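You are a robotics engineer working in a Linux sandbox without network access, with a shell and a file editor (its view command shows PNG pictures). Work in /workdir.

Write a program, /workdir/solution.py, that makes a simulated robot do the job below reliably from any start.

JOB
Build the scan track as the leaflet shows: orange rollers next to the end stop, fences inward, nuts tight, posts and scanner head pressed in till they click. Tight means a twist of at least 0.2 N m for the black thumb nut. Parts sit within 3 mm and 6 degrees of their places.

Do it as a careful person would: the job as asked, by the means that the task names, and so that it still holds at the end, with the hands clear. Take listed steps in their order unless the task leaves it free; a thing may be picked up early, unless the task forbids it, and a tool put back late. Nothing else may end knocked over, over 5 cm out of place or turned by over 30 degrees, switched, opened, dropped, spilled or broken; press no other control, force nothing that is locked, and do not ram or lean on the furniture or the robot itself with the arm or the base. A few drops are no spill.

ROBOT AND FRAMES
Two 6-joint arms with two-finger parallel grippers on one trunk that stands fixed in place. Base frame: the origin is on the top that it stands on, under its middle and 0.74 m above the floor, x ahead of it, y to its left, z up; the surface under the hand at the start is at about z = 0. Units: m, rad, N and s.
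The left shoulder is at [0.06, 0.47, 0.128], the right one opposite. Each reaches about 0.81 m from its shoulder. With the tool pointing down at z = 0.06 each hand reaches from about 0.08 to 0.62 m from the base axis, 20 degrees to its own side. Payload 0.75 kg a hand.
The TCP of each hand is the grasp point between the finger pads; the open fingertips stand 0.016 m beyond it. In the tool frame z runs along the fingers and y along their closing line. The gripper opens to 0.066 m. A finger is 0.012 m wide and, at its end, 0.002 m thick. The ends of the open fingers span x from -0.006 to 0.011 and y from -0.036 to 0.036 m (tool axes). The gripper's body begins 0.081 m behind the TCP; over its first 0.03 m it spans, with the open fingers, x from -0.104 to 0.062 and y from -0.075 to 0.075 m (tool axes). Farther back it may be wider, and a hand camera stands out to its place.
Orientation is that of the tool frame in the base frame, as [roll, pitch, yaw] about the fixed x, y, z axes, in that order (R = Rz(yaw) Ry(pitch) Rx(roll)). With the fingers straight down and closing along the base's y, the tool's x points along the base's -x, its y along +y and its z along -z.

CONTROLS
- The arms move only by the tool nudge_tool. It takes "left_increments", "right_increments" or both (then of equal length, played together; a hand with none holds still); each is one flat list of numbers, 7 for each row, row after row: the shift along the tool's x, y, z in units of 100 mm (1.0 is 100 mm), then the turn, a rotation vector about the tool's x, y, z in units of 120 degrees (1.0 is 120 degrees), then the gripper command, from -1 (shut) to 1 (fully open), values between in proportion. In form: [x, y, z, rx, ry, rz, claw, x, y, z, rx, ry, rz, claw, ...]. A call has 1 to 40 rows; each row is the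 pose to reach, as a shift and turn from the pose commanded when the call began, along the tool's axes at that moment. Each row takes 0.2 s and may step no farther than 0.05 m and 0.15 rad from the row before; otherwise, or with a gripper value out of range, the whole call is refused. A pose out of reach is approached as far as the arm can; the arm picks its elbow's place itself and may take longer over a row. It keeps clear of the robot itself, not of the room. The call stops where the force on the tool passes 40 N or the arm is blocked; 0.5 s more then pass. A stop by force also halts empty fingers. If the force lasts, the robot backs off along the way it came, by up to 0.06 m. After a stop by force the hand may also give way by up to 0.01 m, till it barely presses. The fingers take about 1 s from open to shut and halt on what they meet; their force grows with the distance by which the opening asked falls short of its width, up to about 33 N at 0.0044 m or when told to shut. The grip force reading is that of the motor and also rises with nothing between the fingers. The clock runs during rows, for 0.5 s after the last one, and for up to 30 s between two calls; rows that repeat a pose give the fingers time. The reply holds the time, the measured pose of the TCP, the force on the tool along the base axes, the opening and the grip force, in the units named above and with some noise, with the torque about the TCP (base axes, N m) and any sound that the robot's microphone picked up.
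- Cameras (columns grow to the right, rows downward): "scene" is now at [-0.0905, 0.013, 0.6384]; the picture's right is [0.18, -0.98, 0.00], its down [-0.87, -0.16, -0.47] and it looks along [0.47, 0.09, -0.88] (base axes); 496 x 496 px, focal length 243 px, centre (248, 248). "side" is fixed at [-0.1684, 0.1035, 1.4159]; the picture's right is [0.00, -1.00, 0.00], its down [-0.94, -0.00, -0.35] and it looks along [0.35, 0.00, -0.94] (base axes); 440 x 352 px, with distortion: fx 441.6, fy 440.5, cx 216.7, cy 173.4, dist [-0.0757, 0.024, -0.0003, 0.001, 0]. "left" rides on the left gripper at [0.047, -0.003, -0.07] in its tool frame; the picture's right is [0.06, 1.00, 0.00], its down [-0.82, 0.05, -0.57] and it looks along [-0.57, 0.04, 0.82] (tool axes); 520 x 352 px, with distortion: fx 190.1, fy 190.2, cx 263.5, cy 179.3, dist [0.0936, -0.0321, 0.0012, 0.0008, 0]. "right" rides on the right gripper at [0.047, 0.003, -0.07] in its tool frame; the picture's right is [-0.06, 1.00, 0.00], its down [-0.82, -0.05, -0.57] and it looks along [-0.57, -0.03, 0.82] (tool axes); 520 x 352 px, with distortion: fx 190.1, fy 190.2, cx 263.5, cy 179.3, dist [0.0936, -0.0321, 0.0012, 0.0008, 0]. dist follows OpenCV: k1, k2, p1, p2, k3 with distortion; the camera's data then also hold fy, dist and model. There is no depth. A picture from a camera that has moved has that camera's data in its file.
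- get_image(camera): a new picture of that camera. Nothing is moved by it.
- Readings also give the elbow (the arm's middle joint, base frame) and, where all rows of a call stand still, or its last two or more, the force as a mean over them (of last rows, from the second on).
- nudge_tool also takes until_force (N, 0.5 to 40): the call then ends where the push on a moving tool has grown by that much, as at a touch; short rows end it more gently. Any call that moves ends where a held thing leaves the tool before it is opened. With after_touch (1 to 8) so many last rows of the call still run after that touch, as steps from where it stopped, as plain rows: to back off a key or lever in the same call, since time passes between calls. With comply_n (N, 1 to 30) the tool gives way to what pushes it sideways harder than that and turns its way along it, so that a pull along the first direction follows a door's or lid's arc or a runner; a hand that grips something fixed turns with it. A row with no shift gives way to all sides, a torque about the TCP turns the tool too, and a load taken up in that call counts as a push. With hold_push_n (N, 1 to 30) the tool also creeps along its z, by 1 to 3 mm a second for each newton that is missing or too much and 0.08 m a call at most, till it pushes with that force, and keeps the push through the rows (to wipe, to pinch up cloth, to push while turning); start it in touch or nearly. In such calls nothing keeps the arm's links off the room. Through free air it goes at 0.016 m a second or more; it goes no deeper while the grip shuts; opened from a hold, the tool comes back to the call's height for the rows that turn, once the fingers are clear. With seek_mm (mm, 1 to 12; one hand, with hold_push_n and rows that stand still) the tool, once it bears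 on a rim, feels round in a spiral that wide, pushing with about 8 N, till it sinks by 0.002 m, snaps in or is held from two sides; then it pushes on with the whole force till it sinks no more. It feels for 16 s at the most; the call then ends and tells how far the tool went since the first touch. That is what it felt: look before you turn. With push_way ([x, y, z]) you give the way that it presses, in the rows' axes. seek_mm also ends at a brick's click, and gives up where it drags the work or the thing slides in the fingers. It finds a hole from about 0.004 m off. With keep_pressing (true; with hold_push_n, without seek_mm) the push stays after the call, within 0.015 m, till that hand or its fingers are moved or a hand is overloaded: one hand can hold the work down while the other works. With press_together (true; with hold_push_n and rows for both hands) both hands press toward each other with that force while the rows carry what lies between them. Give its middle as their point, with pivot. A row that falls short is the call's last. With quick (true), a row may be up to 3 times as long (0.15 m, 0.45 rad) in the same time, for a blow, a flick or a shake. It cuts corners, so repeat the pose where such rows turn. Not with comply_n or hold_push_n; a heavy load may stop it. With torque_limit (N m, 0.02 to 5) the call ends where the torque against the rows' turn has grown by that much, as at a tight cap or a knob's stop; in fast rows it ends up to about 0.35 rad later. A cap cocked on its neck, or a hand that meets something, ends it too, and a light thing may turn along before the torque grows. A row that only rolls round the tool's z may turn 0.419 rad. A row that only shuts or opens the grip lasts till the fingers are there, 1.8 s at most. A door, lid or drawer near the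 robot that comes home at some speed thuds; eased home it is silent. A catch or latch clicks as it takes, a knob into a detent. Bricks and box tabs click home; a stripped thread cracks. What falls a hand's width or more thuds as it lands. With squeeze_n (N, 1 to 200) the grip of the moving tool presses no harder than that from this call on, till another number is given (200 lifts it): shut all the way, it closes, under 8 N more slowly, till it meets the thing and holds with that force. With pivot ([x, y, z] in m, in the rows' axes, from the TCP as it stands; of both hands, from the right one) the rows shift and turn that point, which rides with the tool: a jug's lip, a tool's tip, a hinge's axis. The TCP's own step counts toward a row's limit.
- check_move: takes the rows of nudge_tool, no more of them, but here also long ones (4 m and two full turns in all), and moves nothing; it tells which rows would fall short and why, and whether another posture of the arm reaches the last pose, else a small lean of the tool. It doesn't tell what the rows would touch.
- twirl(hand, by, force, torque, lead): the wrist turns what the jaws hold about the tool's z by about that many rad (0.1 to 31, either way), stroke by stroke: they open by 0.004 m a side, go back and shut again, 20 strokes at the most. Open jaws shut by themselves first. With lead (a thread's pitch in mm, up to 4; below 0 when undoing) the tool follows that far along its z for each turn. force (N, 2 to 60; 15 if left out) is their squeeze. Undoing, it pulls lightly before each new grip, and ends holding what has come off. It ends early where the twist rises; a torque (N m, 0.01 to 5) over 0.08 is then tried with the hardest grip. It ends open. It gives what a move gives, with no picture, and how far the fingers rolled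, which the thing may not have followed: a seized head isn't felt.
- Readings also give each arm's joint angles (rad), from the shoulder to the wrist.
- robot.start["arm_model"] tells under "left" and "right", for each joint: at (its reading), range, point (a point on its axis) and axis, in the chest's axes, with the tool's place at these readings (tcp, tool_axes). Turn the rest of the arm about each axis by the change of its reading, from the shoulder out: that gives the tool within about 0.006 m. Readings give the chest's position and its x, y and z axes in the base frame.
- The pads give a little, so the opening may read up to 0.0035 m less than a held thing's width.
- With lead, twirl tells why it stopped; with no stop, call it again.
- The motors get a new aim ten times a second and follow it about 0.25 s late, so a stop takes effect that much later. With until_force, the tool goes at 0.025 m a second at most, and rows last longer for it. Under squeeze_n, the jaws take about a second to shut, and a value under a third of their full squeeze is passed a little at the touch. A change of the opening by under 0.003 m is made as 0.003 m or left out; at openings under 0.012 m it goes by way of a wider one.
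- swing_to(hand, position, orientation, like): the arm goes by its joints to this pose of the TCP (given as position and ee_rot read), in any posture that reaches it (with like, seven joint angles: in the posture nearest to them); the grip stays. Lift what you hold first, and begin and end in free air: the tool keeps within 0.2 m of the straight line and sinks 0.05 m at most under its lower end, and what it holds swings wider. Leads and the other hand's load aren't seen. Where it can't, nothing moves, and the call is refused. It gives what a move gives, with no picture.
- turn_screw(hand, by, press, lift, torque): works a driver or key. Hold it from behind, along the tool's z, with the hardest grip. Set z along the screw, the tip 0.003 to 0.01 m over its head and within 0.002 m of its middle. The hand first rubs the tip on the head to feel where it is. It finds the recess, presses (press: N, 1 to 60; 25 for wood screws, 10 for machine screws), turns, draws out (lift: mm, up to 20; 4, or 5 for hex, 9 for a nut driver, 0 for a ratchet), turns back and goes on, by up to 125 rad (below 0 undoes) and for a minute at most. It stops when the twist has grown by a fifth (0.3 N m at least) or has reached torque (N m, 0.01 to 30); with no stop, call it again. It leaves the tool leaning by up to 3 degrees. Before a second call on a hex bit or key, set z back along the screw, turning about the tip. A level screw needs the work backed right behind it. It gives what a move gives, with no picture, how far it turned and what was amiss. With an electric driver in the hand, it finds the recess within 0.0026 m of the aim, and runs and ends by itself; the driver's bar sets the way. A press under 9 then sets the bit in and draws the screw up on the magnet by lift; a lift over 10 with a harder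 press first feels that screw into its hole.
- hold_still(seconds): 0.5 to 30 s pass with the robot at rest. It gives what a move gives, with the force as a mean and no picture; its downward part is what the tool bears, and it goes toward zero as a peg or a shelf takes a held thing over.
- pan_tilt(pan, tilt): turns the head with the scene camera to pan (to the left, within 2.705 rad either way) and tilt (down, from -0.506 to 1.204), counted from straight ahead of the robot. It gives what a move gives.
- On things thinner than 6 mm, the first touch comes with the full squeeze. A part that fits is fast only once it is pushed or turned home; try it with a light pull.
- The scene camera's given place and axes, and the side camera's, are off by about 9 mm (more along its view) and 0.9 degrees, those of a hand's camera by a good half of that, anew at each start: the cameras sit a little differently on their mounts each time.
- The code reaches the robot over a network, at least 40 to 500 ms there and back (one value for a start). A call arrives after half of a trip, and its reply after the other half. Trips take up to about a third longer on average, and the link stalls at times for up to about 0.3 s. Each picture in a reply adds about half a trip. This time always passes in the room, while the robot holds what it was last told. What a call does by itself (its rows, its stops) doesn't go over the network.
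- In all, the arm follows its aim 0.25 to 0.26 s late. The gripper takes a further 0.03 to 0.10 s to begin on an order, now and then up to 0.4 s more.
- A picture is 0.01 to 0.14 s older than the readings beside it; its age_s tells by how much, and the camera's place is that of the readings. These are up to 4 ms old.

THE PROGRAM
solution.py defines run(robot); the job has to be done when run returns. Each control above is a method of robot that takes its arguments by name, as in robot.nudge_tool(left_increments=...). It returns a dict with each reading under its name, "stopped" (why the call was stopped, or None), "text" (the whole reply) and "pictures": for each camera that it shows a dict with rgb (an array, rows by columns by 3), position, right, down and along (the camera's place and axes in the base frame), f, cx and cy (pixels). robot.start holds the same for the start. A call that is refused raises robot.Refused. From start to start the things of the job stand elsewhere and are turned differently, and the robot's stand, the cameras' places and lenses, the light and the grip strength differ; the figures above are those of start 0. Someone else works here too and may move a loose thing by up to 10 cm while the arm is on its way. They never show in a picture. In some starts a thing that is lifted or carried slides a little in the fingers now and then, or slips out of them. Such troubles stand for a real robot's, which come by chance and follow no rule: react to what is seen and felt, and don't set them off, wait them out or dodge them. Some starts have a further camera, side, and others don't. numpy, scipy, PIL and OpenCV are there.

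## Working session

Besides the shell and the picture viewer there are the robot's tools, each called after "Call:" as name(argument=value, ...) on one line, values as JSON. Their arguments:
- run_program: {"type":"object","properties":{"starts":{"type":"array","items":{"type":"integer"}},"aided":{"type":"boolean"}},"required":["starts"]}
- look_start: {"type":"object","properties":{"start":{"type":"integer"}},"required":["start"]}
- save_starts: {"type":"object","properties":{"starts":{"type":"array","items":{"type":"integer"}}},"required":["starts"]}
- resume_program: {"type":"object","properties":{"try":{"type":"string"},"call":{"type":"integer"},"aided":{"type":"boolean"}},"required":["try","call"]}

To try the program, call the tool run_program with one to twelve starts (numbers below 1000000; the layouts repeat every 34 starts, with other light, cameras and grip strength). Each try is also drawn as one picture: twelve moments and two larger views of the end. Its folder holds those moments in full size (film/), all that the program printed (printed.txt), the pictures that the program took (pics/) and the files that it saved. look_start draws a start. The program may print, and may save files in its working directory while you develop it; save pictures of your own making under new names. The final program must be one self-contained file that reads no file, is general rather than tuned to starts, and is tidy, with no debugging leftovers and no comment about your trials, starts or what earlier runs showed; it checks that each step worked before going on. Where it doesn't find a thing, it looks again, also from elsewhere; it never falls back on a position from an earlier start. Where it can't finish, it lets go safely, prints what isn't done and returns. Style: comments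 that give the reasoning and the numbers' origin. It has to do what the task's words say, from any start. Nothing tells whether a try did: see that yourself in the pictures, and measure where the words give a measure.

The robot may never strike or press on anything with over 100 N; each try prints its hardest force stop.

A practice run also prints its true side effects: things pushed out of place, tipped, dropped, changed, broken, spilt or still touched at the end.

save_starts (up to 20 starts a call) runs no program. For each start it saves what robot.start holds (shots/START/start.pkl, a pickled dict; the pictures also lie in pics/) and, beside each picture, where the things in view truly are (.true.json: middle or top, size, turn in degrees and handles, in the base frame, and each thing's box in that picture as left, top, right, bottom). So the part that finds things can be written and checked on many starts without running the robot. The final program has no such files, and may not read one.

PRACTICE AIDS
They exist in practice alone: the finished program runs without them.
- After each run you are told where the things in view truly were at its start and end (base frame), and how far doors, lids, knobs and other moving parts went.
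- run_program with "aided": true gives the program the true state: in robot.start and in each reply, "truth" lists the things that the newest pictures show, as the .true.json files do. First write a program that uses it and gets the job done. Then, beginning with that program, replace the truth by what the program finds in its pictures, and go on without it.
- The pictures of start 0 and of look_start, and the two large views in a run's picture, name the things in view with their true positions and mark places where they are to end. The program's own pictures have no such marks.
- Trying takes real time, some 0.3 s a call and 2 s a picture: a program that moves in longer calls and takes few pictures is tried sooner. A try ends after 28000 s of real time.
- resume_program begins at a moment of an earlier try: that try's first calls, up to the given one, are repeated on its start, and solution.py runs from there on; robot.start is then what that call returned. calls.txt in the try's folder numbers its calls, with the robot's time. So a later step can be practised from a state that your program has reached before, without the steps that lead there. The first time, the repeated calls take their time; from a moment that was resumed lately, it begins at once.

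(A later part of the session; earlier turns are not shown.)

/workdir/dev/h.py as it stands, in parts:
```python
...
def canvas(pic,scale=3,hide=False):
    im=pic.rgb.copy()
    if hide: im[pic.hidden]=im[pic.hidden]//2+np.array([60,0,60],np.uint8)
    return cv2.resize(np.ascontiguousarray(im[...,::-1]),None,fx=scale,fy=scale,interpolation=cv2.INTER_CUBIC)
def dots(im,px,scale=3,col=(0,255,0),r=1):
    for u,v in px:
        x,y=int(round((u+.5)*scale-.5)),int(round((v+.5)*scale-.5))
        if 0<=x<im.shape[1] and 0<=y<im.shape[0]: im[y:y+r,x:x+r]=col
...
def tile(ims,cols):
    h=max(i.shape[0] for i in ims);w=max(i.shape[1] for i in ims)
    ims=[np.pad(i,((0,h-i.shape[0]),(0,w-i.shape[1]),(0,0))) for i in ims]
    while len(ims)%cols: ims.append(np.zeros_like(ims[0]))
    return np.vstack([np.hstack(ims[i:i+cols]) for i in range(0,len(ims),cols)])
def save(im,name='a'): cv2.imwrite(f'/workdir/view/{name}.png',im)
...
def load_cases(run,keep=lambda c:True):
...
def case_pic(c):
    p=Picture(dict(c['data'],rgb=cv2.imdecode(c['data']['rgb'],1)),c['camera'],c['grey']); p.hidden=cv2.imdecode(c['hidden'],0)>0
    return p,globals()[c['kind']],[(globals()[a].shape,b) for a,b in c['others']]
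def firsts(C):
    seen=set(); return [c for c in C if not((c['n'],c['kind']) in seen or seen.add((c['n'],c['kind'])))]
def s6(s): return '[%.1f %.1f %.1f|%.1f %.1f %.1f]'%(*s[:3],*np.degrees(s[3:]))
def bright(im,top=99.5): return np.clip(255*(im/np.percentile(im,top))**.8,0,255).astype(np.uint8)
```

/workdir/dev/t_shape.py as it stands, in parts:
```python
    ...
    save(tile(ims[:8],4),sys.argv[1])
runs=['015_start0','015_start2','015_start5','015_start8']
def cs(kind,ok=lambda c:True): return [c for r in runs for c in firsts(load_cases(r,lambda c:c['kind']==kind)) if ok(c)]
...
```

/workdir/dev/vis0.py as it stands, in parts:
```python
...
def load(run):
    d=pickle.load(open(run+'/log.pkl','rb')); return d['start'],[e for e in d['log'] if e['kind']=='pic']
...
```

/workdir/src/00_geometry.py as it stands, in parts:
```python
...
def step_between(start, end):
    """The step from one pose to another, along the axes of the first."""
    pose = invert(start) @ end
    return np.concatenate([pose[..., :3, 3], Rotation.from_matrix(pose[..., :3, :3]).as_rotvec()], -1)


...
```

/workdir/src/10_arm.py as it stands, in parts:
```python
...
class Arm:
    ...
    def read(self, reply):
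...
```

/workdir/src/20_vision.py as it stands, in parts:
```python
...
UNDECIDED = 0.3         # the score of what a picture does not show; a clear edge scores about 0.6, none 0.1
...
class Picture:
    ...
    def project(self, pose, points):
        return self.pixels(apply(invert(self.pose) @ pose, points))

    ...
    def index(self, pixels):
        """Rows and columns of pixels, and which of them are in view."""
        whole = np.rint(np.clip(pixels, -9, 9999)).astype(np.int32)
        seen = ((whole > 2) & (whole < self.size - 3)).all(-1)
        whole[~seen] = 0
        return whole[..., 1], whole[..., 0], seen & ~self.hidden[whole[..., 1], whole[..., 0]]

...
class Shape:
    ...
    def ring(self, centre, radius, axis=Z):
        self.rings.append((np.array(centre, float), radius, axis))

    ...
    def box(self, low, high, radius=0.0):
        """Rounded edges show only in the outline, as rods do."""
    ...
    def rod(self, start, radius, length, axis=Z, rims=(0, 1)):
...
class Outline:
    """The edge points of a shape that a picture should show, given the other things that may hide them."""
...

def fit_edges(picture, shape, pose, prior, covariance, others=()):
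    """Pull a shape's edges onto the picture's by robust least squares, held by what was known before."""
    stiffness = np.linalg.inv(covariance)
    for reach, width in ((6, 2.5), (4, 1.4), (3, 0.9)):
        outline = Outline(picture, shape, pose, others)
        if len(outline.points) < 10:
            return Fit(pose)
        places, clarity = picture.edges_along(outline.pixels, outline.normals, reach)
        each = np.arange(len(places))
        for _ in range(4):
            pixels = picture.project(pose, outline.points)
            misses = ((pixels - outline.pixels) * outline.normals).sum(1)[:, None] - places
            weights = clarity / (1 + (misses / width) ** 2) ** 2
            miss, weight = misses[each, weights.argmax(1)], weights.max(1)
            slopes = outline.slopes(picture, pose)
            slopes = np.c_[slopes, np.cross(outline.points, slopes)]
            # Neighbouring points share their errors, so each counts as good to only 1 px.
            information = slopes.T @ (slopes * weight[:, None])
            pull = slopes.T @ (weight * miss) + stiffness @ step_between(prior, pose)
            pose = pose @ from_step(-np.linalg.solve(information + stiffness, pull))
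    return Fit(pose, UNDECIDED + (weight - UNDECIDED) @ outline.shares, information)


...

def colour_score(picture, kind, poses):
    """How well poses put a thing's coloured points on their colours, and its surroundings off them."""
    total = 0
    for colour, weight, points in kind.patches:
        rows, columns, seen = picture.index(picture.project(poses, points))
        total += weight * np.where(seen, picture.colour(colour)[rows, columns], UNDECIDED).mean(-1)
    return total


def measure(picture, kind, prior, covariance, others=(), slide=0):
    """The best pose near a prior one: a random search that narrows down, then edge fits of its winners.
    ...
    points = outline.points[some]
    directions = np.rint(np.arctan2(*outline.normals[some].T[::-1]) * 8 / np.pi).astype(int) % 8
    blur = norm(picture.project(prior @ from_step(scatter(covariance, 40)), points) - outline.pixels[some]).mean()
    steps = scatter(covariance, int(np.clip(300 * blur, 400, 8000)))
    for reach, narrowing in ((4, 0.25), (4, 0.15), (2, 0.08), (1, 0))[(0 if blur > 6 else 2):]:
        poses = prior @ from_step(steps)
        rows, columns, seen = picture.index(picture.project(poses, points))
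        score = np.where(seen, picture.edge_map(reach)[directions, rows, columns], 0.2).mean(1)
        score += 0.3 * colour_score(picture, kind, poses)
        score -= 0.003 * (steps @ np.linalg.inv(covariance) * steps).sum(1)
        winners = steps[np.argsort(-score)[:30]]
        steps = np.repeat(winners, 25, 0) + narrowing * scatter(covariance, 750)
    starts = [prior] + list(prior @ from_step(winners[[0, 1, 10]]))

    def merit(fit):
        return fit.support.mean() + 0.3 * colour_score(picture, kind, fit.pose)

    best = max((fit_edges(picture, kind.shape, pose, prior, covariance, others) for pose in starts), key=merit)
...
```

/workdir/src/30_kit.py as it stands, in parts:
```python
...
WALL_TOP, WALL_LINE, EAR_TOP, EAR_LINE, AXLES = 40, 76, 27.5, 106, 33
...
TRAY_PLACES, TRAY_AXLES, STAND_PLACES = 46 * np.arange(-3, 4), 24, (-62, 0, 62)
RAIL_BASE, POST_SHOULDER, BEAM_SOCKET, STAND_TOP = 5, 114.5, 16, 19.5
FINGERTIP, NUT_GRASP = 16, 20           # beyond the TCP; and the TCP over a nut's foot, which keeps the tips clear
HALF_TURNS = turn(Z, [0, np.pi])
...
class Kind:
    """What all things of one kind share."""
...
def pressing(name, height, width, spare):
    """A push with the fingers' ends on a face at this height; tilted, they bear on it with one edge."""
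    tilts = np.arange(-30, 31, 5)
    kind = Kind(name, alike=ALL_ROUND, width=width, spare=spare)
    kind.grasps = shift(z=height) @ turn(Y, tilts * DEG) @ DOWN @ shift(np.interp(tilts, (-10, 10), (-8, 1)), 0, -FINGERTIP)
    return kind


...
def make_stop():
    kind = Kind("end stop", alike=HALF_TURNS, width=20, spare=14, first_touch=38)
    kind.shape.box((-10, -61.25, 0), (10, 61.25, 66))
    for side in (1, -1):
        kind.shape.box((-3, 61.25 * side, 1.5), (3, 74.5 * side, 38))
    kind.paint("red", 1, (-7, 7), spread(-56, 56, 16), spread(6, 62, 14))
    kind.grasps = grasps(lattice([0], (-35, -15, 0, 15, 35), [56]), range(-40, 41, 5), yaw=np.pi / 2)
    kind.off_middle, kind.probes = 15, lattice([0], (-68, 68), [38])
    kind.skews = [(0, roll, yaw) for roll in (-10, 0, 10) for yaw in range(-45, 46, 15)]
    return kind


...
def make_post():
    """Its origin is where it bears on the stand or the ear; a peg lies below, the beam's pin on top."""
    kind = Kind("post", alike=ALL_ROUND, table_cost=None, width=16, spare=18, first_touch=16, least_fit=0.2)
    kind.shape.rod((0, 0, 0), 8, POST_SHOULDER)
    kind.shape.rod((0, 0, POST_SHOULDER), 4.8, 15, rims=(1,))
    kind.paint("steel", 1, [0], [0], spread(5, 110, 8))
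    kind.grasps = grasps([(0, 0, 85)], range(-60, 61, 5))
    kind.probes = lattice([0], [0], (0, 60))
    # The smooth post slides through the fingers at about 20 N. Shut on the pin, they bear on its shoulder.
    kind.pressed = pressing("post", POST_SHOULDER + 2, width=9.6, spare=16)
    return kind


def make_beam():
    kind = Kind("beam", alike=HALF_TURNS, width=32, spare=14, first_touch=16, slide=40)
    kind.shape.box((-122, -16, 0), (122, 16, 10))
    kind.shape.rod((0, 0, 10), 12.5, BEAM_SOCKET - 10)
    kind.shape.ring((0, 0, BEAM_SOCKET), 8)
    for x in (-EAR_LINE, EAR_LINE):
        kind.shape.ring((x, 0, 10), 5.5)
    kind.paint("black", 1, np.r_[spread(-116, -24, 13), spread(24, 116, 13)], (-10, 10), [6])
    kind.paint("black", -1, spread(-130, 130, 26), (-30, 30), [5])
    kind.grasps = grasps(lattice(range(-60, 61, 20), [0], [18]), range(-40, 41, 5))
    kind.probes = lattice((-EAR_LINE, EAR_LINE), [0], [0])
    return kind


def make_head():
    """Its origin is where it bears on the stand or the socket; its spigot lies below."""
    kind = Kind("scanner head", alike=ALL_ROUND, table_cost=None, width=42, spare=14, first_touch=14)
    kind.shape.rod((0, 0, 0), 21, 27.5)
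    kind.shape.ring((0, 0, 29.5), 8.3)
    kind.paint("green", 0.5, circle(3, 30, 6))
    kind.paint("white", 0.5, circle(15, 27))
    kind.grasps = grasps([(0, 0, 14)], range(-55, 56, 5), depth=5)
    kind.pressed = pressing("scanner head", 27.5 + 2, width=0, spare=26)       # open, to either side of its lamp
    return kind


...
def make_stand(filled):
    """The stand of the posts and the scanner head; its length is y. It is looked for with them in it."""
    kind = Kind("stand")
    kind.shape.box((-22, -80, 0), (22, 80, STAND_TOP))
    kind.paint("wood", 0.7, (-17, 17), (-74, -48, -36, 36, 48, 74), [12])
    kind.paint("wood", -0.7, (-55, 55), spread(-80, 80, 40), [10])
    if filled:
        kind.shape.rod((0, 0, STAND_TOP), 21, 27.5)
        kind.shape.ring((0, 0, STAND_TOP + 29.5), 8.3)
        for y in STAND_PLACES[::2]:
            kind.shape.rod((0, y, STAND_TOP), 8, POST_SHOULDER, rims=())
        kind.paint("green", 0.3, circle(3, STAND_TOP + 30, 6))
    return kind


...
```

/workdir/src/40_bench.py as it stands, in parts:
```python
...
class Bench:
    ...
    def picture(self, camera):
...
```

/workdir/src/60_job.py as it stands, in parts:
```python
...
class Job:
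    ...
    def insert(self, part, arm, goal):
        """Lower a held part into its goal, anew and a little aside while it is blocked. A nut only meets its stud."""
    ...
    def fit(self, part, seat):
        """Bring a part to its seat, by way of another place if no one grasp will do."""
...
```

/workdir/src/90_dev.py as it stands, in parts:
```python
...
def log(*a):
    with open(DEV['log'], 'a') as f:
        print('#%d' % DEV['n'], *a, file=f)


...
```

View /workdir/view/head.png

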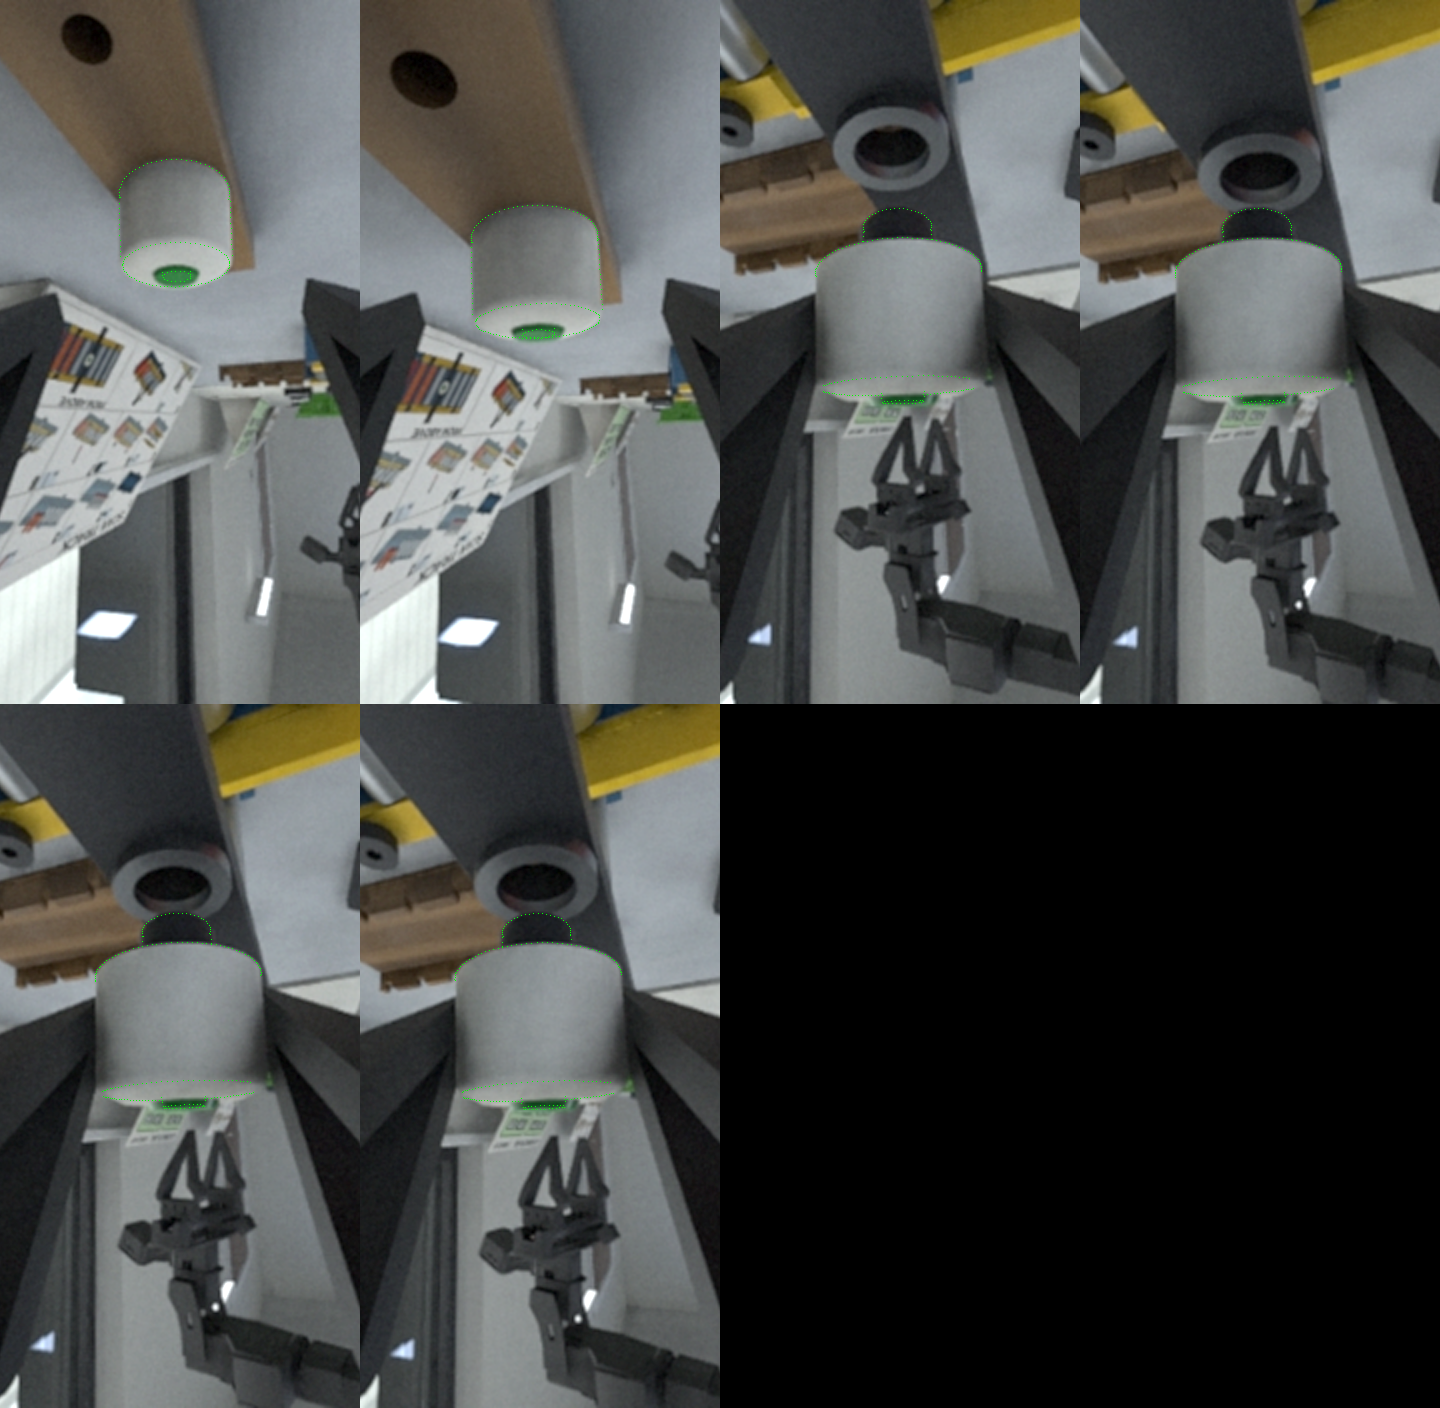

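```bash
cd /workdir && awk -F'[# ]' '$2>=503 && $2<=528' runs/015_start8/dev.log | cut -c1-200; echo ------; grep -n "STOPPED\|TROUBLE" runs/015_start2/dev.log | grep -v "twist\|torque" | cut -c1-200
```

```text
#503   pick 24 [-0.29  0.51  2.13] [ 0.1 -0.3  0.8]
#504   pick 10 [0.63 0.05 0.96] [-0.1  0.2  1.4]
#505   pick 0 [-0.42  0.19  0.76] [-0.4  0.3  1.4]
#506   closed 24.6 33.2 [0.1 0.4 -0.6|-0.0 0.2 -0.0] [-0.5   0.66  3.57]
#507   lifted 24.6 [ 0.1  0.1 -3. ]
#509   fit frame (233.5 -44.0 4.7|yaw -94.1 tilt 0.3) moved [-0.7 0.2 -0.2|-0.1 -0.0 -0.1] sd [0.2 0.1 0.2|0.1 0.1 0.1] score 0.42 [0.42 0.45 0.5 ] col 0.21
#509   fit nut (304.1 -154.3 80.2|yaw 176.0 tilt 0.8) moved [0.5 0.0 -0.3|0.0 -0.2 0.0] sd [0.5 0.2 0.6|0.9 1.3 0.8] score 0.51 [0.53 0.62 0.51] col 0.79
#513   over [0.75 0.82 1.11] [-0.6 -0.1 -3. ]
#514   down 9.5 [1.22 0.31 9.92] [-0.1  0.3  7. ]
#515   down 5.5 [1.43 0.32 9.92] [-1.3 -1.5 11.4]
#517   first turn 4.90 [0.6 0.2 1.1] 0.05
#518   pull 3 3.4 [ 1.3 -0.7 -1.9]
#519 TROUBLE the right arm cannot reach on in a straight line
#523   fit nut (24.8 -298.0 29.6|yaw 75.8 tilt 7.8) moved [-4.2 -0.1 0.1|0.1 -6.7 0.0] sd [0.3 0.2 0.6|0.9 1.1 0.8] score 0.49 [0.61 0.49 0.58] col 0.88
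#525   over [-0.29  0.07  0.75] [-1.   0.1  2.3]
#526   down 0.0 [-0.21 -0.1  -0.44] [1.2 0.1 7.8]
------
331:#371 STOPPED nudge_tool stopped in row 2 (left hand): the force on the tool passed its limit at 40 N (the readings are from after the stop); the commanded pose is now the measured one
332:#371 TROUBLE the nut could not be lowered: stopped in row 2 (left hand): the force on the tool passed its limit at 40 N (the readings are from after the stop); the commanded pose is now the measur
522:#704 TROUBLE a post is not where it was
572:#756 TROUBLE no hand can reach the post as needed
573:#756 TROUBLE no hand can reach the post as needed
574:#756 TROUBLE no hand can reach the post as needed
575:#756 TROUBLE no hand can reach the post as needed
576:#756 TROUBLE no hand can reach the post as needed
577:#756 TROUBLE no hand can reach the post as needed
```

```bash
cd /workdir && awk -F'[# ]' '$2>=358 && $2<=392' runs/015_start2/dev.log | cut -c1-180; for r in 0 2 8; do grep -h "first turn\|pull " runs/015_start$r/dev.log | cut -c1-60 | tr '\n' ';'; echo; done
```

```text
#359   fit nut (149.6 -50.6 -0.1|yaw -0.0 tilt 0.1) moved [-0.3 0.3 0.4|0.0 -0.0 -0.0] sd [0.3 0.1 1.0|0.4 0.4 1.5] score 0.52 [0.53 0.64 0.52] col 0.97
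#361   fit nut (149.4 -50.6 0.3|yaw -0.0 tilt 0.1) moved [-0.2 0.0 0.5|-0.0 -0.0 -0.0] sd [0.3 0.1 0.7|0.4 0.4 1.5] score 0.51 [0.51 0.6  0.53] col 1.00
#362   pick 24 [0.07 0.01 0.06] [0.2 0.5 1.9]
#363   pick 10 [ 0.35 -0.03 -0.96] [ 0.5  0.2 -0.6]
#364   pick 0 [ 0.05 -0.89  0.93] [-0.3 -0.1  1.2]
#365   closed 23.3 24.4 [-0.0 0.1 1.0|-0.1 0.0 -0.1] [-0.68  1.76  2.3 ]
#366   lifted 23.3 [ 0.  -0.9 -2. ]
#368   fit frame (329.5 -46.2 3.6|yaw -98.1 tilt 0.1) moved [-0.7 -0.9 0.1|0.0 -0.0 0.0] sd [0.3 0.4 0.3|0.1 0.1 0.2] score 0.37 [0.37 0.44 0.47] col 0.12
#368   fit nut (426.3 75.3 88.4|yaw 81.6 tilt 1.1) moved [0.1 0.5 0.8|0.1 0.1 -0.0] sd [0.4 0.2 0.5|0.9 1.1 0.8] score 0.44 [0.44 0.57 0.44] col 0.76
#370   over [-0.56  0.46 -1.23] [ 1.3 -0.6  0. ]
#371 STOPPED nudge_tool stopped in row 2 (left hand): the force on the tool passed its limit at 40 N (the readings are from after the stop); the commanded pose is now the measured 
#371 TROUBLE the nut could not be lowered: stopped in row 2 (left hand): the force on the tool passed its limit at 40 N (the readings are from after the stop); the commanded pose i
#375   fit nut (151.6 -55.5 35.7|yaw 0.3 tilt 1.5) moved [0.4 0.1 0.1|0.1 -0.2 0.0] sd [0.4 0.2 0.5|0.8 0.9 0.8] score 0.60 [0.6  0.62 0.6 ] col 0.88
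#377   over [ 0.13 -0.49 -0.67] [ 0.4 -1.4  0.4]
#378   down 0.0 [-0.09  0.    0.63] [1.1 1.  0.6]
#379   down -4.0 [-0.1  -0.55  0.22] [0.7 0.1 9. ]
#383 PLAN nut left cost 6.0 final True (149.4 -50.6 20.3|yaw 180.0 tilt 179.9) (423.7 76.7 68.7|yaw -98.1 tilt 179.9)
#385   fit nut (149.8 -52.3 0.2|yaw -0.0 tilt 0.1) moved [0.4 -1.7 -0.2|-0.0 -0.0 0.0] sd [0.3 0.2 1.0|0.4 0.4 1.5] score 0.53 [0.54 0.61 0.53] col 1.00
#387   fit nut (150.0 -52.1 0.4|yaw -0.0 tilt 0.1) moved [0.1 0.3 0.2|-0.0 0.0 -0.0] sd [0.3 0.1 0.7|0.4 0.4 1.5] score 0.51 [0.51 0.61 0.53] col 1.00
#388   pick 24 [0.48 0.35 0.47] [ 0.1 -0.7  1.5]
#389   pick 10 [0.16 0.11 0.05] [0.6 0.  0.8]
#390   pick 0 [ 0.05  0.16 -0.75] [0.4 0.2 1.6]
#391   closed 23.3 23.9 [-0.0 -0.1 1.3|0.1 -0.1 -0.1] [ 0.35 -0.18  3.94]
#392   lifted 23.3 [ 0.6 -0.2 -3.1]
#319   first turn 4.95 [ 0.  -2.1 -0.4] 0.05;#320   pull 3 0.0 [  0.8  -2.1 -15.9];#386   first turn 4.86 [ 0.  -0.6  1.3] 0.05;#387   pull 3 0.1 [  3.   -8.  -20.7];#492   first turn 4.98 [-2.3  2.7  4.3] 0.09;#493   pull 3 0.2 [  0.8  -0.2 -14.1];#583   first turn 4.45 [0.  4.6 0.3] 0.09;#584   pull 3 0.2 [  1.   -4.1 -15.4];
#403   first turn 4.98 [-6.3  5.8 -3.3] 0.07;#404   pull 3 0.2 [ 4.9 -5.5 -9.3];#494   first turn 4.94 [-1.5  3.1  3.4] 0.09;#495   pull 3 0.2 [  4.2  -6.2 -14. ];#569   first turn 4.92 [-0.9 -2.5  4.6] 0.09;#570   pull 3 -0.0 [  1.8   4.3 -15.8];#639   first turn 4.98 [-6.  -4.6  7.1] 0.09;#640   pull 3 0.1 [  0.9   1.1 -11.5];
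#352   first turn 4.94 [-1.   0.   1.4] 0.07;#353   pull 3 -0.0 [ -0.4  -2.  -16.7];#449   first turn 5.25 [ 0.4  1.  -0.3] 0.08;#450   pull 3 -0.0 [  0.9  -1.3 -16.4];#517   first turn 4.90 [0.6 0.2 1.1] 0.05;#518   pull 3 3.4 [ 1.3 -0.7 -1.9];#547   first turn 4.92 [ 0.2  0.8 -3.7] 0.05;#548   pull 3 0.0 [-0.1  1.3 -8. ];#615   first turn 5.32 [-0.9 -2.4  0.7] 0.09;#616   pull 3 -0.1 [  0.4   1.3 -10. ];
```

```bash
cd /workdir && cat > /tmp/a.py <<'EOF'
import sys; sys.path.insert(0,'/workdir/dev')
from h import *
f=open('runs/015_start2/log.pkl','rb'); n=-1
while n<373:
    name,kw,r=pickle.load(f); n+=1
    if n in(369,370,371,372):
        print(n,name,np.round(np.array(kw['left_increments']).reshape(-1,7),3)); print(r['text'][:900])
EOF
python3 /tmp/a.py | grep -v "^right_\|chest\|head pan"; grep -i "hardest\|force stop" -r runs/015_start2/*.txt | head
```

```text
369 nudge_tool [[ 0.01  0.03  0.11 -0.01 -0.    0.   -1.  ]
 [ 0.    0.05  0.21 -0.01 -0.01 -0.   -1.  ]
 [ 0.    0.05  0.21 -0.01 -0.01 -0.   -1.  ]]
t: 575.8
left_position: [0.4232, 0.0709, 0.0862]
left_ee_rot: [-3.133, -0.01, -1.782]
left_contact_force: [-0.3, 1.1, 0.1]
left_torque: [-0.01, -0.02, -0.03]
left_finger_gap: 0.0233
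left_finger_force: 23.9
left_joint angles: [0.831, 0.7, 0.0, 0.983, 0.003, 1.445, 2.189]
left_elbow: [0.2211, 0.2942, 0.319]
left joints allow a turn about the tool's z of: [5.236, -0.873]
370 nudge_tool [[ 0.01 -0.    0.04  0.    0.   -0.   -1.  ]
 [ 0.01 -0.    0.04  0.    0.   -0.   -1.  ]]
t: 576.8
left_position: [0.4231, 0.0707, 0.0808]
left_ee_rot: [-3.131, -0.012, -1.777]
left_contact_force: [1.3, -0.6, 0.0]
left_torque: [0.05, 0.02, -0.06]
left_finger_gap: 0.0233
left_finger_force: 23.9
left_joint angles: [0.831, 0.702, 0.0, 0.998, 0.005, 1.426, 2.196]
left_elbow: [0.221, 0.2929, 0.3191]
left joints allow a turn about the tool's z of: [5.236, -0.873]
371 nudge_tool [[ 0.   -0.01  0.03  0.    0.    0.01 -1.  ]
 [ 0.   -0.01  0.03  0.    0.    0.01 -1.  ]]
t: 578.1
left_position: [0.4249, 0.0699, 0.0781]
left_ee_rot: [-3.129, -0.017, -1.775]
left_contact_force: [0.7, -0.4, -2.0]
left_torque: [0.08, -0.18, 0.05]
left_finger_gap: 0.0233
left_finger_force: 24.1
left_joint angles: [0.829, 0.707, 0.0, 0.998, 0.007, 1.417, 2.194]
left_elbow: [0.2218, 0.293, 0.3181]
left joints allow a turn about the tool's z of: [5.236, -0.873]
stops so far: 1, the hardest at 40 N
stopped in row 2 (left hand): the force on the tool 
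372 nudge_tool [[ 0.04 -0.05 -0.41  0.02  0.02  0.   -1.  ]
 [ 0.04 -0.04 -0.51  0.02  0.02  0.   -1.  ]
 [ 0.04 -0.04 -0.51  0.02  0.02  0.   -1.  ]]
t: 579.3
left_position: [0.4267, 0.0681, 0.1183]
left_ee_rot: [-3.098, -0.042, -1.775]
left_contact_force: [-0.2, 0.0, -2.3]
left_torque: [-0.03, -0.02, -0.01]
left_finger_gap: 0.0233
left_finger_force: 24.2
left_joint angles: [0.827, 0.665, 0.0, 0.937, 0.009, 1.478, 2.194]
left_elbow: [0.2169, 0.2989, 0.327]
left joints allow a turn about the tool's z of: [5.236, -0.873]
stops so far: 1, the hardest at 40 N
```

```bash
cd /workdir && python3 - <<'EOF'
import re
p='src/30_kit.py'; s=open(p).read()
s=s.replace('RAIL_BASE, POST_SHOULDER, BEAM_SOCKET, STAND_TOP = 5, 114.5, 16, 19.5','RAIL_BASE, POST_SHOULDER, BEAM_SOCKET, HEAD_TOP, STAND_TOP = 5, 114, 16, 28.5, 19.5')
s=s.replace('''    kind = Kind("end stop", alike=HALF_TURNS, width=20, spare=14, first_touch=38)
    kind.shape.box((-10, -61.25, 0), (10, 61.25, 66))
    for side in (1, -1):
        kind.shape.box((-3, 61.25 * side, 1.5), (3, 74.5 * side, 38))
''','''    kind = Kind("end stop", alike=HALF_TURNS, width=20, spare=14, first_touch=38, slide=40)
    kind.shape.box((-10, -62, 0), (10, 62, 66), radius=2.2)
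    for side in (1, -1):
        kind.shape.box((-3.2, 62 * side, 2.5), (3.2, 74.5 * side, 36.5))
''')
s=s.replace('''    kind.shape.rod((0, 0, POST_SHOULDER), 4.8, 15, rims=(1,))
''','''    kind.shape.rod((0, 0, POST_SHOULDER), 5, 14.5, rims=())
    kind.shape.ring((0, 0, POST_SHOULDER + 16), 3.75)       # the pin's end is chamfered
    kind.shape.rod((0, 0, -14), 4.8, 14, rims=(0,))
''')
s=s.replace('''    kind.shape.box((-122, -16, 0), (122, 16, 10))
    kind.shape.rod((0, 0, 10), 12.5, BEAM_SOCKET - 10)
    kind.shape.ring((0, 0, BEAM_SOCKET), 8)
    for x in (-EAR_LINE, EAR_LINE):
        kind.shape.ring((x, 0, 10), 5.5)
''','''    kind.shape.box((-122, -16, 0), (122, 16, 10.5))
    kind.shape.rod((0, 0, 10.5), 15.5, BEAM_SOCKET - 10.5)
    kind.shape.ring((0, 0, BEAM_SOCKET), 10)
    for x in (-EAR_LINE, EAR_LINE):
        kind.shape.ring((x, 0, 10.5), 6.2)
''')
s=s.replace('''width=42, spare=14, first_touch=14)
    kind.shape.rod((0, 0, 0), 21, 27.5)
    kind.shape.ring((0, 0, 29.5), 8.3)
''','''width=42, spare=14, first_touch=16.5)
    kind.shape.rod((0, 0, 0), 21, HEAD_TOP - 1, rims=(0,))
    kind.shape.rod((0, 0, HEAD_TOP - 1), 20, 1, rims=(1,))
    kind.shape.rod((0, 0, HEAD_TOP), 7.8, 2, rims=(1,))
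    kind.shape.rod((0, 0, -14), 9, 14, rims=(0,))
''')
s=s.replace('pressing("scanner head", 27.5 + 2,','pressing("scanner head", HEAD_TOP + 2,')
s=s.replace('''        kind.shape.rod((0, 0, STAND_TOP), 21, 27.5)
        kind.shape.ring((0, 0, STAND_TOP + 29.5), 8.3)
''','''        kind.shape.rod((0, 0, STAND_TOP), 21, HEAD_TOP)
        kind.shape.ring((0, 0, STAND_TOP + HEAD_TOP + 2), 7.8)
''')
s=s.replace('''    kind.shape.box((-22, -80, 0), (22, 80, STAND_TOP))
''','''    kind.shape.box((-22, -80, 0), (22, 80, STAND_TOP))
    for y in STAND_PLACES[::2]:
        kind.shape.ring((0, y, STAND_TOP), 6)
''')
open(p,'w').write(s)
p='src/20_vision.py'; s=open(p).read()
s=s.replace('''def colour_score(picture, kind, poses):
    """How well poses put a thing's coloured points on their colours, and its surroundings off them."""
    total = 0
    for colour, weight, points in kind.patches:
        rows, columns, seen = picture.index(picture.project(poses, points))
        total += weight * np.where(seen, picture.colour(colour)[rows, columns], UNDECIDED).mean(-1)
    return total
''','''def colour_score(picture, kind, poses, without=None):
    """How well poses put a thing's coloured points on their colours, and its surroundings off them."""
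    total = 0
    for colour, weight, points in kind.patches:
        if colour != without:
            rows, columns, seen = picture.index(picture.project(poses, points))
            total += weight * np.where(seen, picture.colour(colour)[rows, columns], UNDECIDED).mean(-1)
    return total
''')
s=s.replace('''        score += 0.3 * colour_score(picture, kind, poses)
''','''        score += 0.3 * colour_score(picture, kind, poses, without="steel")      # from near, steel only mirrors
''')
s=s.replace('''        return fit.support.mean() + 0.3 * colour_score(picture, kind, fit.pose)
''','''        return fit.support.mean() + 0.3 * colour_score(picture, kind, fit.pose, without="steel")
''')
open(p,'w').write(s)
EOF
cat > dev/t_post.py <<'EOF'
from h import *
runs=sys.argv[2:] or ['015_start0','015_start2','015_start5','015_start8']
C=[c for r in runs for c in firsts(load_cases(r,lambda c:c['kind']=='POST'))]
ims=[]
for c in C:
    pic,k,others=case_pic(c); out=[]
    for m in (1,9):
        f=measure(pic,k,c['prior'],m*c['covariance'],others); out.append(f)
    print(c['run'][4:],c['n'],c['by'][4:],*[s6(step_between(c['prior'],f.pose))+str(f.support) for f in out])
    im=bright(canvas(pic,2)); dots(im,Outline(pic,k.shape,out[1].pose,others).pixels,2,(255,0,255),1); dots(im,Outline(pic,k.shape,out[0].pose,others).pixels,2,(0,255,0),1)
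    cv2.putText(im,'%s %d'%(c['run'][-1],c['n']),(385,20),0,0.6,(0,255,255),2); ims.append(im[:,380:660])
pickle.dump(ims,open('/tmp/post_ims.pkl','wb'))
EOF
timeout 550 python3 dev/t_post.py x
```

```text
start0 648 lying [-1.2 0.2 2.0|0.1 -0.2 0.0][0.47 0.47 0.45] [-1.2 0.2 2.0|0.2 -0.1 0.0][0.48 0.48 0.46]
start0 651 lying [-0.3 0.6 0.3|0.1 0.1 0.0][0.47 0.44 0.33] [-0.1 0.2 0.3|0.1 0.1 0.0][0.47 0.44 0.33]
start0 658 held [-2.4 0.7 -0.5|0.6 1.2 0.1][0.43 0.49 0.49] [-2.6 0.7 -0.5|0.6 1.3 0.1][0.44 0.48 0.5 ]
start0 668 held [-3.1 -0.7 0.7|-0.6 2.8 -0.2][0.44 0.52 0.49] [-3.1 -0.8 0.8|-0.6 2.9 -0.2][0.44 0.53 0.5 ]
start0 673 lying [-0.1 -0.7 1.9|-0.0 0.1 -0.0][0.53 0.51 0.34] [0.4 -1.4 2.2|-0.0 0.0 -0.0][0.53 0.51 0.35]
start0 675 lying [0.7 0.3 0.6|-0.1 -0.1 -0.0][0.63 0.61 0.42] [0.7 0.0 2.0|-0.1 -0.2 -0.0][0.65 0.64 0.43]
start0 677 lying [0.0 -0.1 0.7|-0.2 0.0 -0.0][0.53 0.55 0.45] [-0.2 -0.3 1.7|-0.2 -0.0 -0.0][0.55 0.57 0.46]
start0 691 lying [-0.9 2.4 0.2|-0.0 0.1 -0.0][0.49 0.31 0.3 ] [-1.0 2.6 0.2|0.1 0.1 -0.0][0.49 0.32 0.31]
start0 693 lying [-0.1 0.2 0.2|-0.0 -0.0 0.0][0.53 0.3  0.28] [0.0 -0.1 0.2|-0.2 -0.0 0.0][0.53 0.31 0.28]
start0 700 held [-0.9 1.1 1.0|-0.2 0.2 -0.0][0.5  0.62 0.53] [-0.9 1.1 1.1|-0.2 0.2 -0.0][0.49 0.63 0.51]
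start0 711 held [-2.6 0.5 0.1|0.4 2.6 0.0][0.54 0.61 0.49] [-2.6 0.5 -0.0|0.4 2.8 0.0][0.54 0.59 0.51]
start0 716 lying [-0.2 -0.2 2.4|0.3 0.1 0.0][0.53 0.45 0.34] [0.0 0.8 5.0|-0.0 0.2 -0.0][0.58 0.49 0.37]
start0 719 lying [0.5 0.6 0.5|0.2 0.1 -0.0][0.46 0.48 0.36] [0.0 1.1 2.1|0.5 0.2 0.0][0.51 0.53 0.38]
start0 721 lying [-0.4 -1.0 0.8|0.3 0.3 -0.0][0.4  0.35 0.33] [-0.8 -0.8 1.9|0.4 0.3 -0.0][0.46 0.37 0.36]
start2 702 lying [-0.6 -0.9 0.1|-0.2 -0.1 0.0][0.44 0.31 0.38] [-0.5 -1.1 0.6|-0.3 -0.2 -0.0][0.43 0.32 0.39]
start2 704 lying [0.7 -0.5 1.0|-0.3 -0.1 0.0][0.34 0.36 0.27] [0.7 -0.5 1.8|-0.3 -0.3 -0.0][0.35 0.36 0.27]
start2 715 lying [2.1 -0.6 0.3|-0.0 -0.2 -0.0][0.4  0.33 0.37] [2.3 -0.7 1.1|-0.1 -0.4 -0.0][0.42 0.33 0.38]
start2 717 lying [0.3 0.1 0.6|-0.0 -0.1 -0.0][0.4  0.45 0.33] [0.4 0.0 1.0|-0.1 -0.2 -0.0][0.4  0.45 0.32]
start2 724 held [0.8 -0.3 1.2|-0.5 -0.4 -0.0][0.51 0.62 0.4 ] [0.8 -0.3 1.2|-0.5 -0.5 -0.0][0.5  0.62 0.39]
start2 733 held [1.2 -0.1 0.3|-0.2 -0.6 -0.0][0.52 0.59 0.41] [1.2 -0.1 0.3|-0.2 -0.6 -0.0][0.53 0.59 0.41]
start2 738 lying [-0.7 0.3 1.5|0.1 0.0 -0.0][0.48 0.4  0.29] [-0.9 0.2 4.3|0.4 -0.1 -0.0][0.53 0.45 0.32]
start2 740 lying [-0.5 0.7 0.5|0.0 0.0 -0.0][0.42 0.39 0.33] [-0.8 0.5 3.1|0.2 0.0 0.0][0.47 0.42 0.34]
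start2 742 lying [0.1 0.2 0.7|0.0 0.2 0.0][0.41 0.39 0.34] [-0.2 -0.1 3.1|0.2 0.1 0.0][0.46 0.4  0.35]
start8 673 lying [-0.8 -0.9 1.1|-0.1 0.0 -0.0][0.52 0.47 0.38] [-0.8 -1.1 2.5|0.1 0.1 0.0][0.54 0.47 0.38]
start8 675 lying [-0.2 -0.3 1.2|-0.1 0.1 0.0][0.55 0.45 0.34] [-0.2 -0.4 1.7|-0.0 0.1 0.0][0.55 0.46 0.35]
start8 686 lying [0.8 -0.6 0.3|-0.2 0.1 -0.0][0.49 0.46 0.41] [0.6 -1.0 0.1|-0.4 0.3 -0.0][0.5  0.48 0.43]
start8 688 lying [-0.5 -0.1 1.3|-0.2 -0.0 0.0][0.48 0.41 0.35] [-0.5 -0.4 1.7|-0.2 -0.0 -0.0][0.49 0.41 0.35]
start8 695 held [-5.3 -2.4 -4.4|-1.0 0.5 0.0][0.44 0.16 0.35] [19.5 0.8 5.0|0.7 -16.7 -0.0][0.6  0.57 0.45]
start8 699 held [-11.6 -1.2 -3.9|-0.9 4.3 -0.0][0.35 0.29 0.21] [-11.2 -1.2 -6.8|-0.8 2.9 0.0][0.45 0.32 0.5 ]
start8 707 held [3.5 0.6 -3.0|0.6 -3.9 -0.0][0.41 0.38 0.44] [3.5 0.6 -2.9|0.6 -3.9 -0.0][0.41 0.38 0.45]
start8 709 held [2.4 -0.5 2.8|-0.6 -2.4 -0.0][0.48 0.43 0.4 ] [-0.6 -0.3 2.2|-0.5 -0.5 -0.1][0.37 0.41 0.39]
start8 717 held [8.9 0.3 1.4|0.3 -6.2 -0.0][0.43 0.46 0.38] [8.1 0.4 4.1|0.3 -7.6 -0.0][0.48 0.59 0.49]
start8 727 held [-3.4 -0.2 -0.1|-0.1 1.8 0.0][0.33 0.3  0.31] [8.1 -3.2 0.7|-1.4 -3.8 0.0][0.34 0.35 0.32]
start8 733 lying [-0.9 0.4 0.5|-0.1 0.0 -0.0][0.46 0.34 0.29] [-0.9 0.3 0.5|-0.1 0.0 -0.0][0.46 0.34 0.29]
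start8 735 lying [-0.0 0.0 0.5|-0.1 0.0 -0.0][0.47 0.35 0.26] [-0.0 -0.1 0.4|-0.2 0.0 0.0][0.47 0.36 0.26]
start8 743 lying [-4.4 -3.9 -0.3|0.0 -0.1 0.0][0.22 0.22 0.21] [5.1 -24.5 1.3|0.4 0.2 -0.1][0.21 0.32 0.22]
start8 751 lying [0.2 -8.5 -0.2|0.0 -0.0 0.0][0.21 0.21 0.23] [-20.4 -22.0 3.5|1.3 0.4 -0.1][0.25 0.19 0.27]
start8 759 lying [12.1 -1.7 -0.3|-0.3 -0.3 -0.0][0.2  0.19 0.26] [14.2 -1.5 -1.3|-0.5 -1.4 -0.1][0.32 0.27 0.28]
```

```bash
cd /workdir && cat > /tmp/a.py <<'EOF'
import sys; sys.path.insert(0,'/workdir/dev')
from h import *
ims=pickle.load(open('/tmp/post_ims.pkl','rb'))
save(tile([ims[i][:560] for i in (0,11,12,20,21,27,28,30,32,34)],5))
EOF
python3 /tmp/a.py
```

```text
(no output)
```

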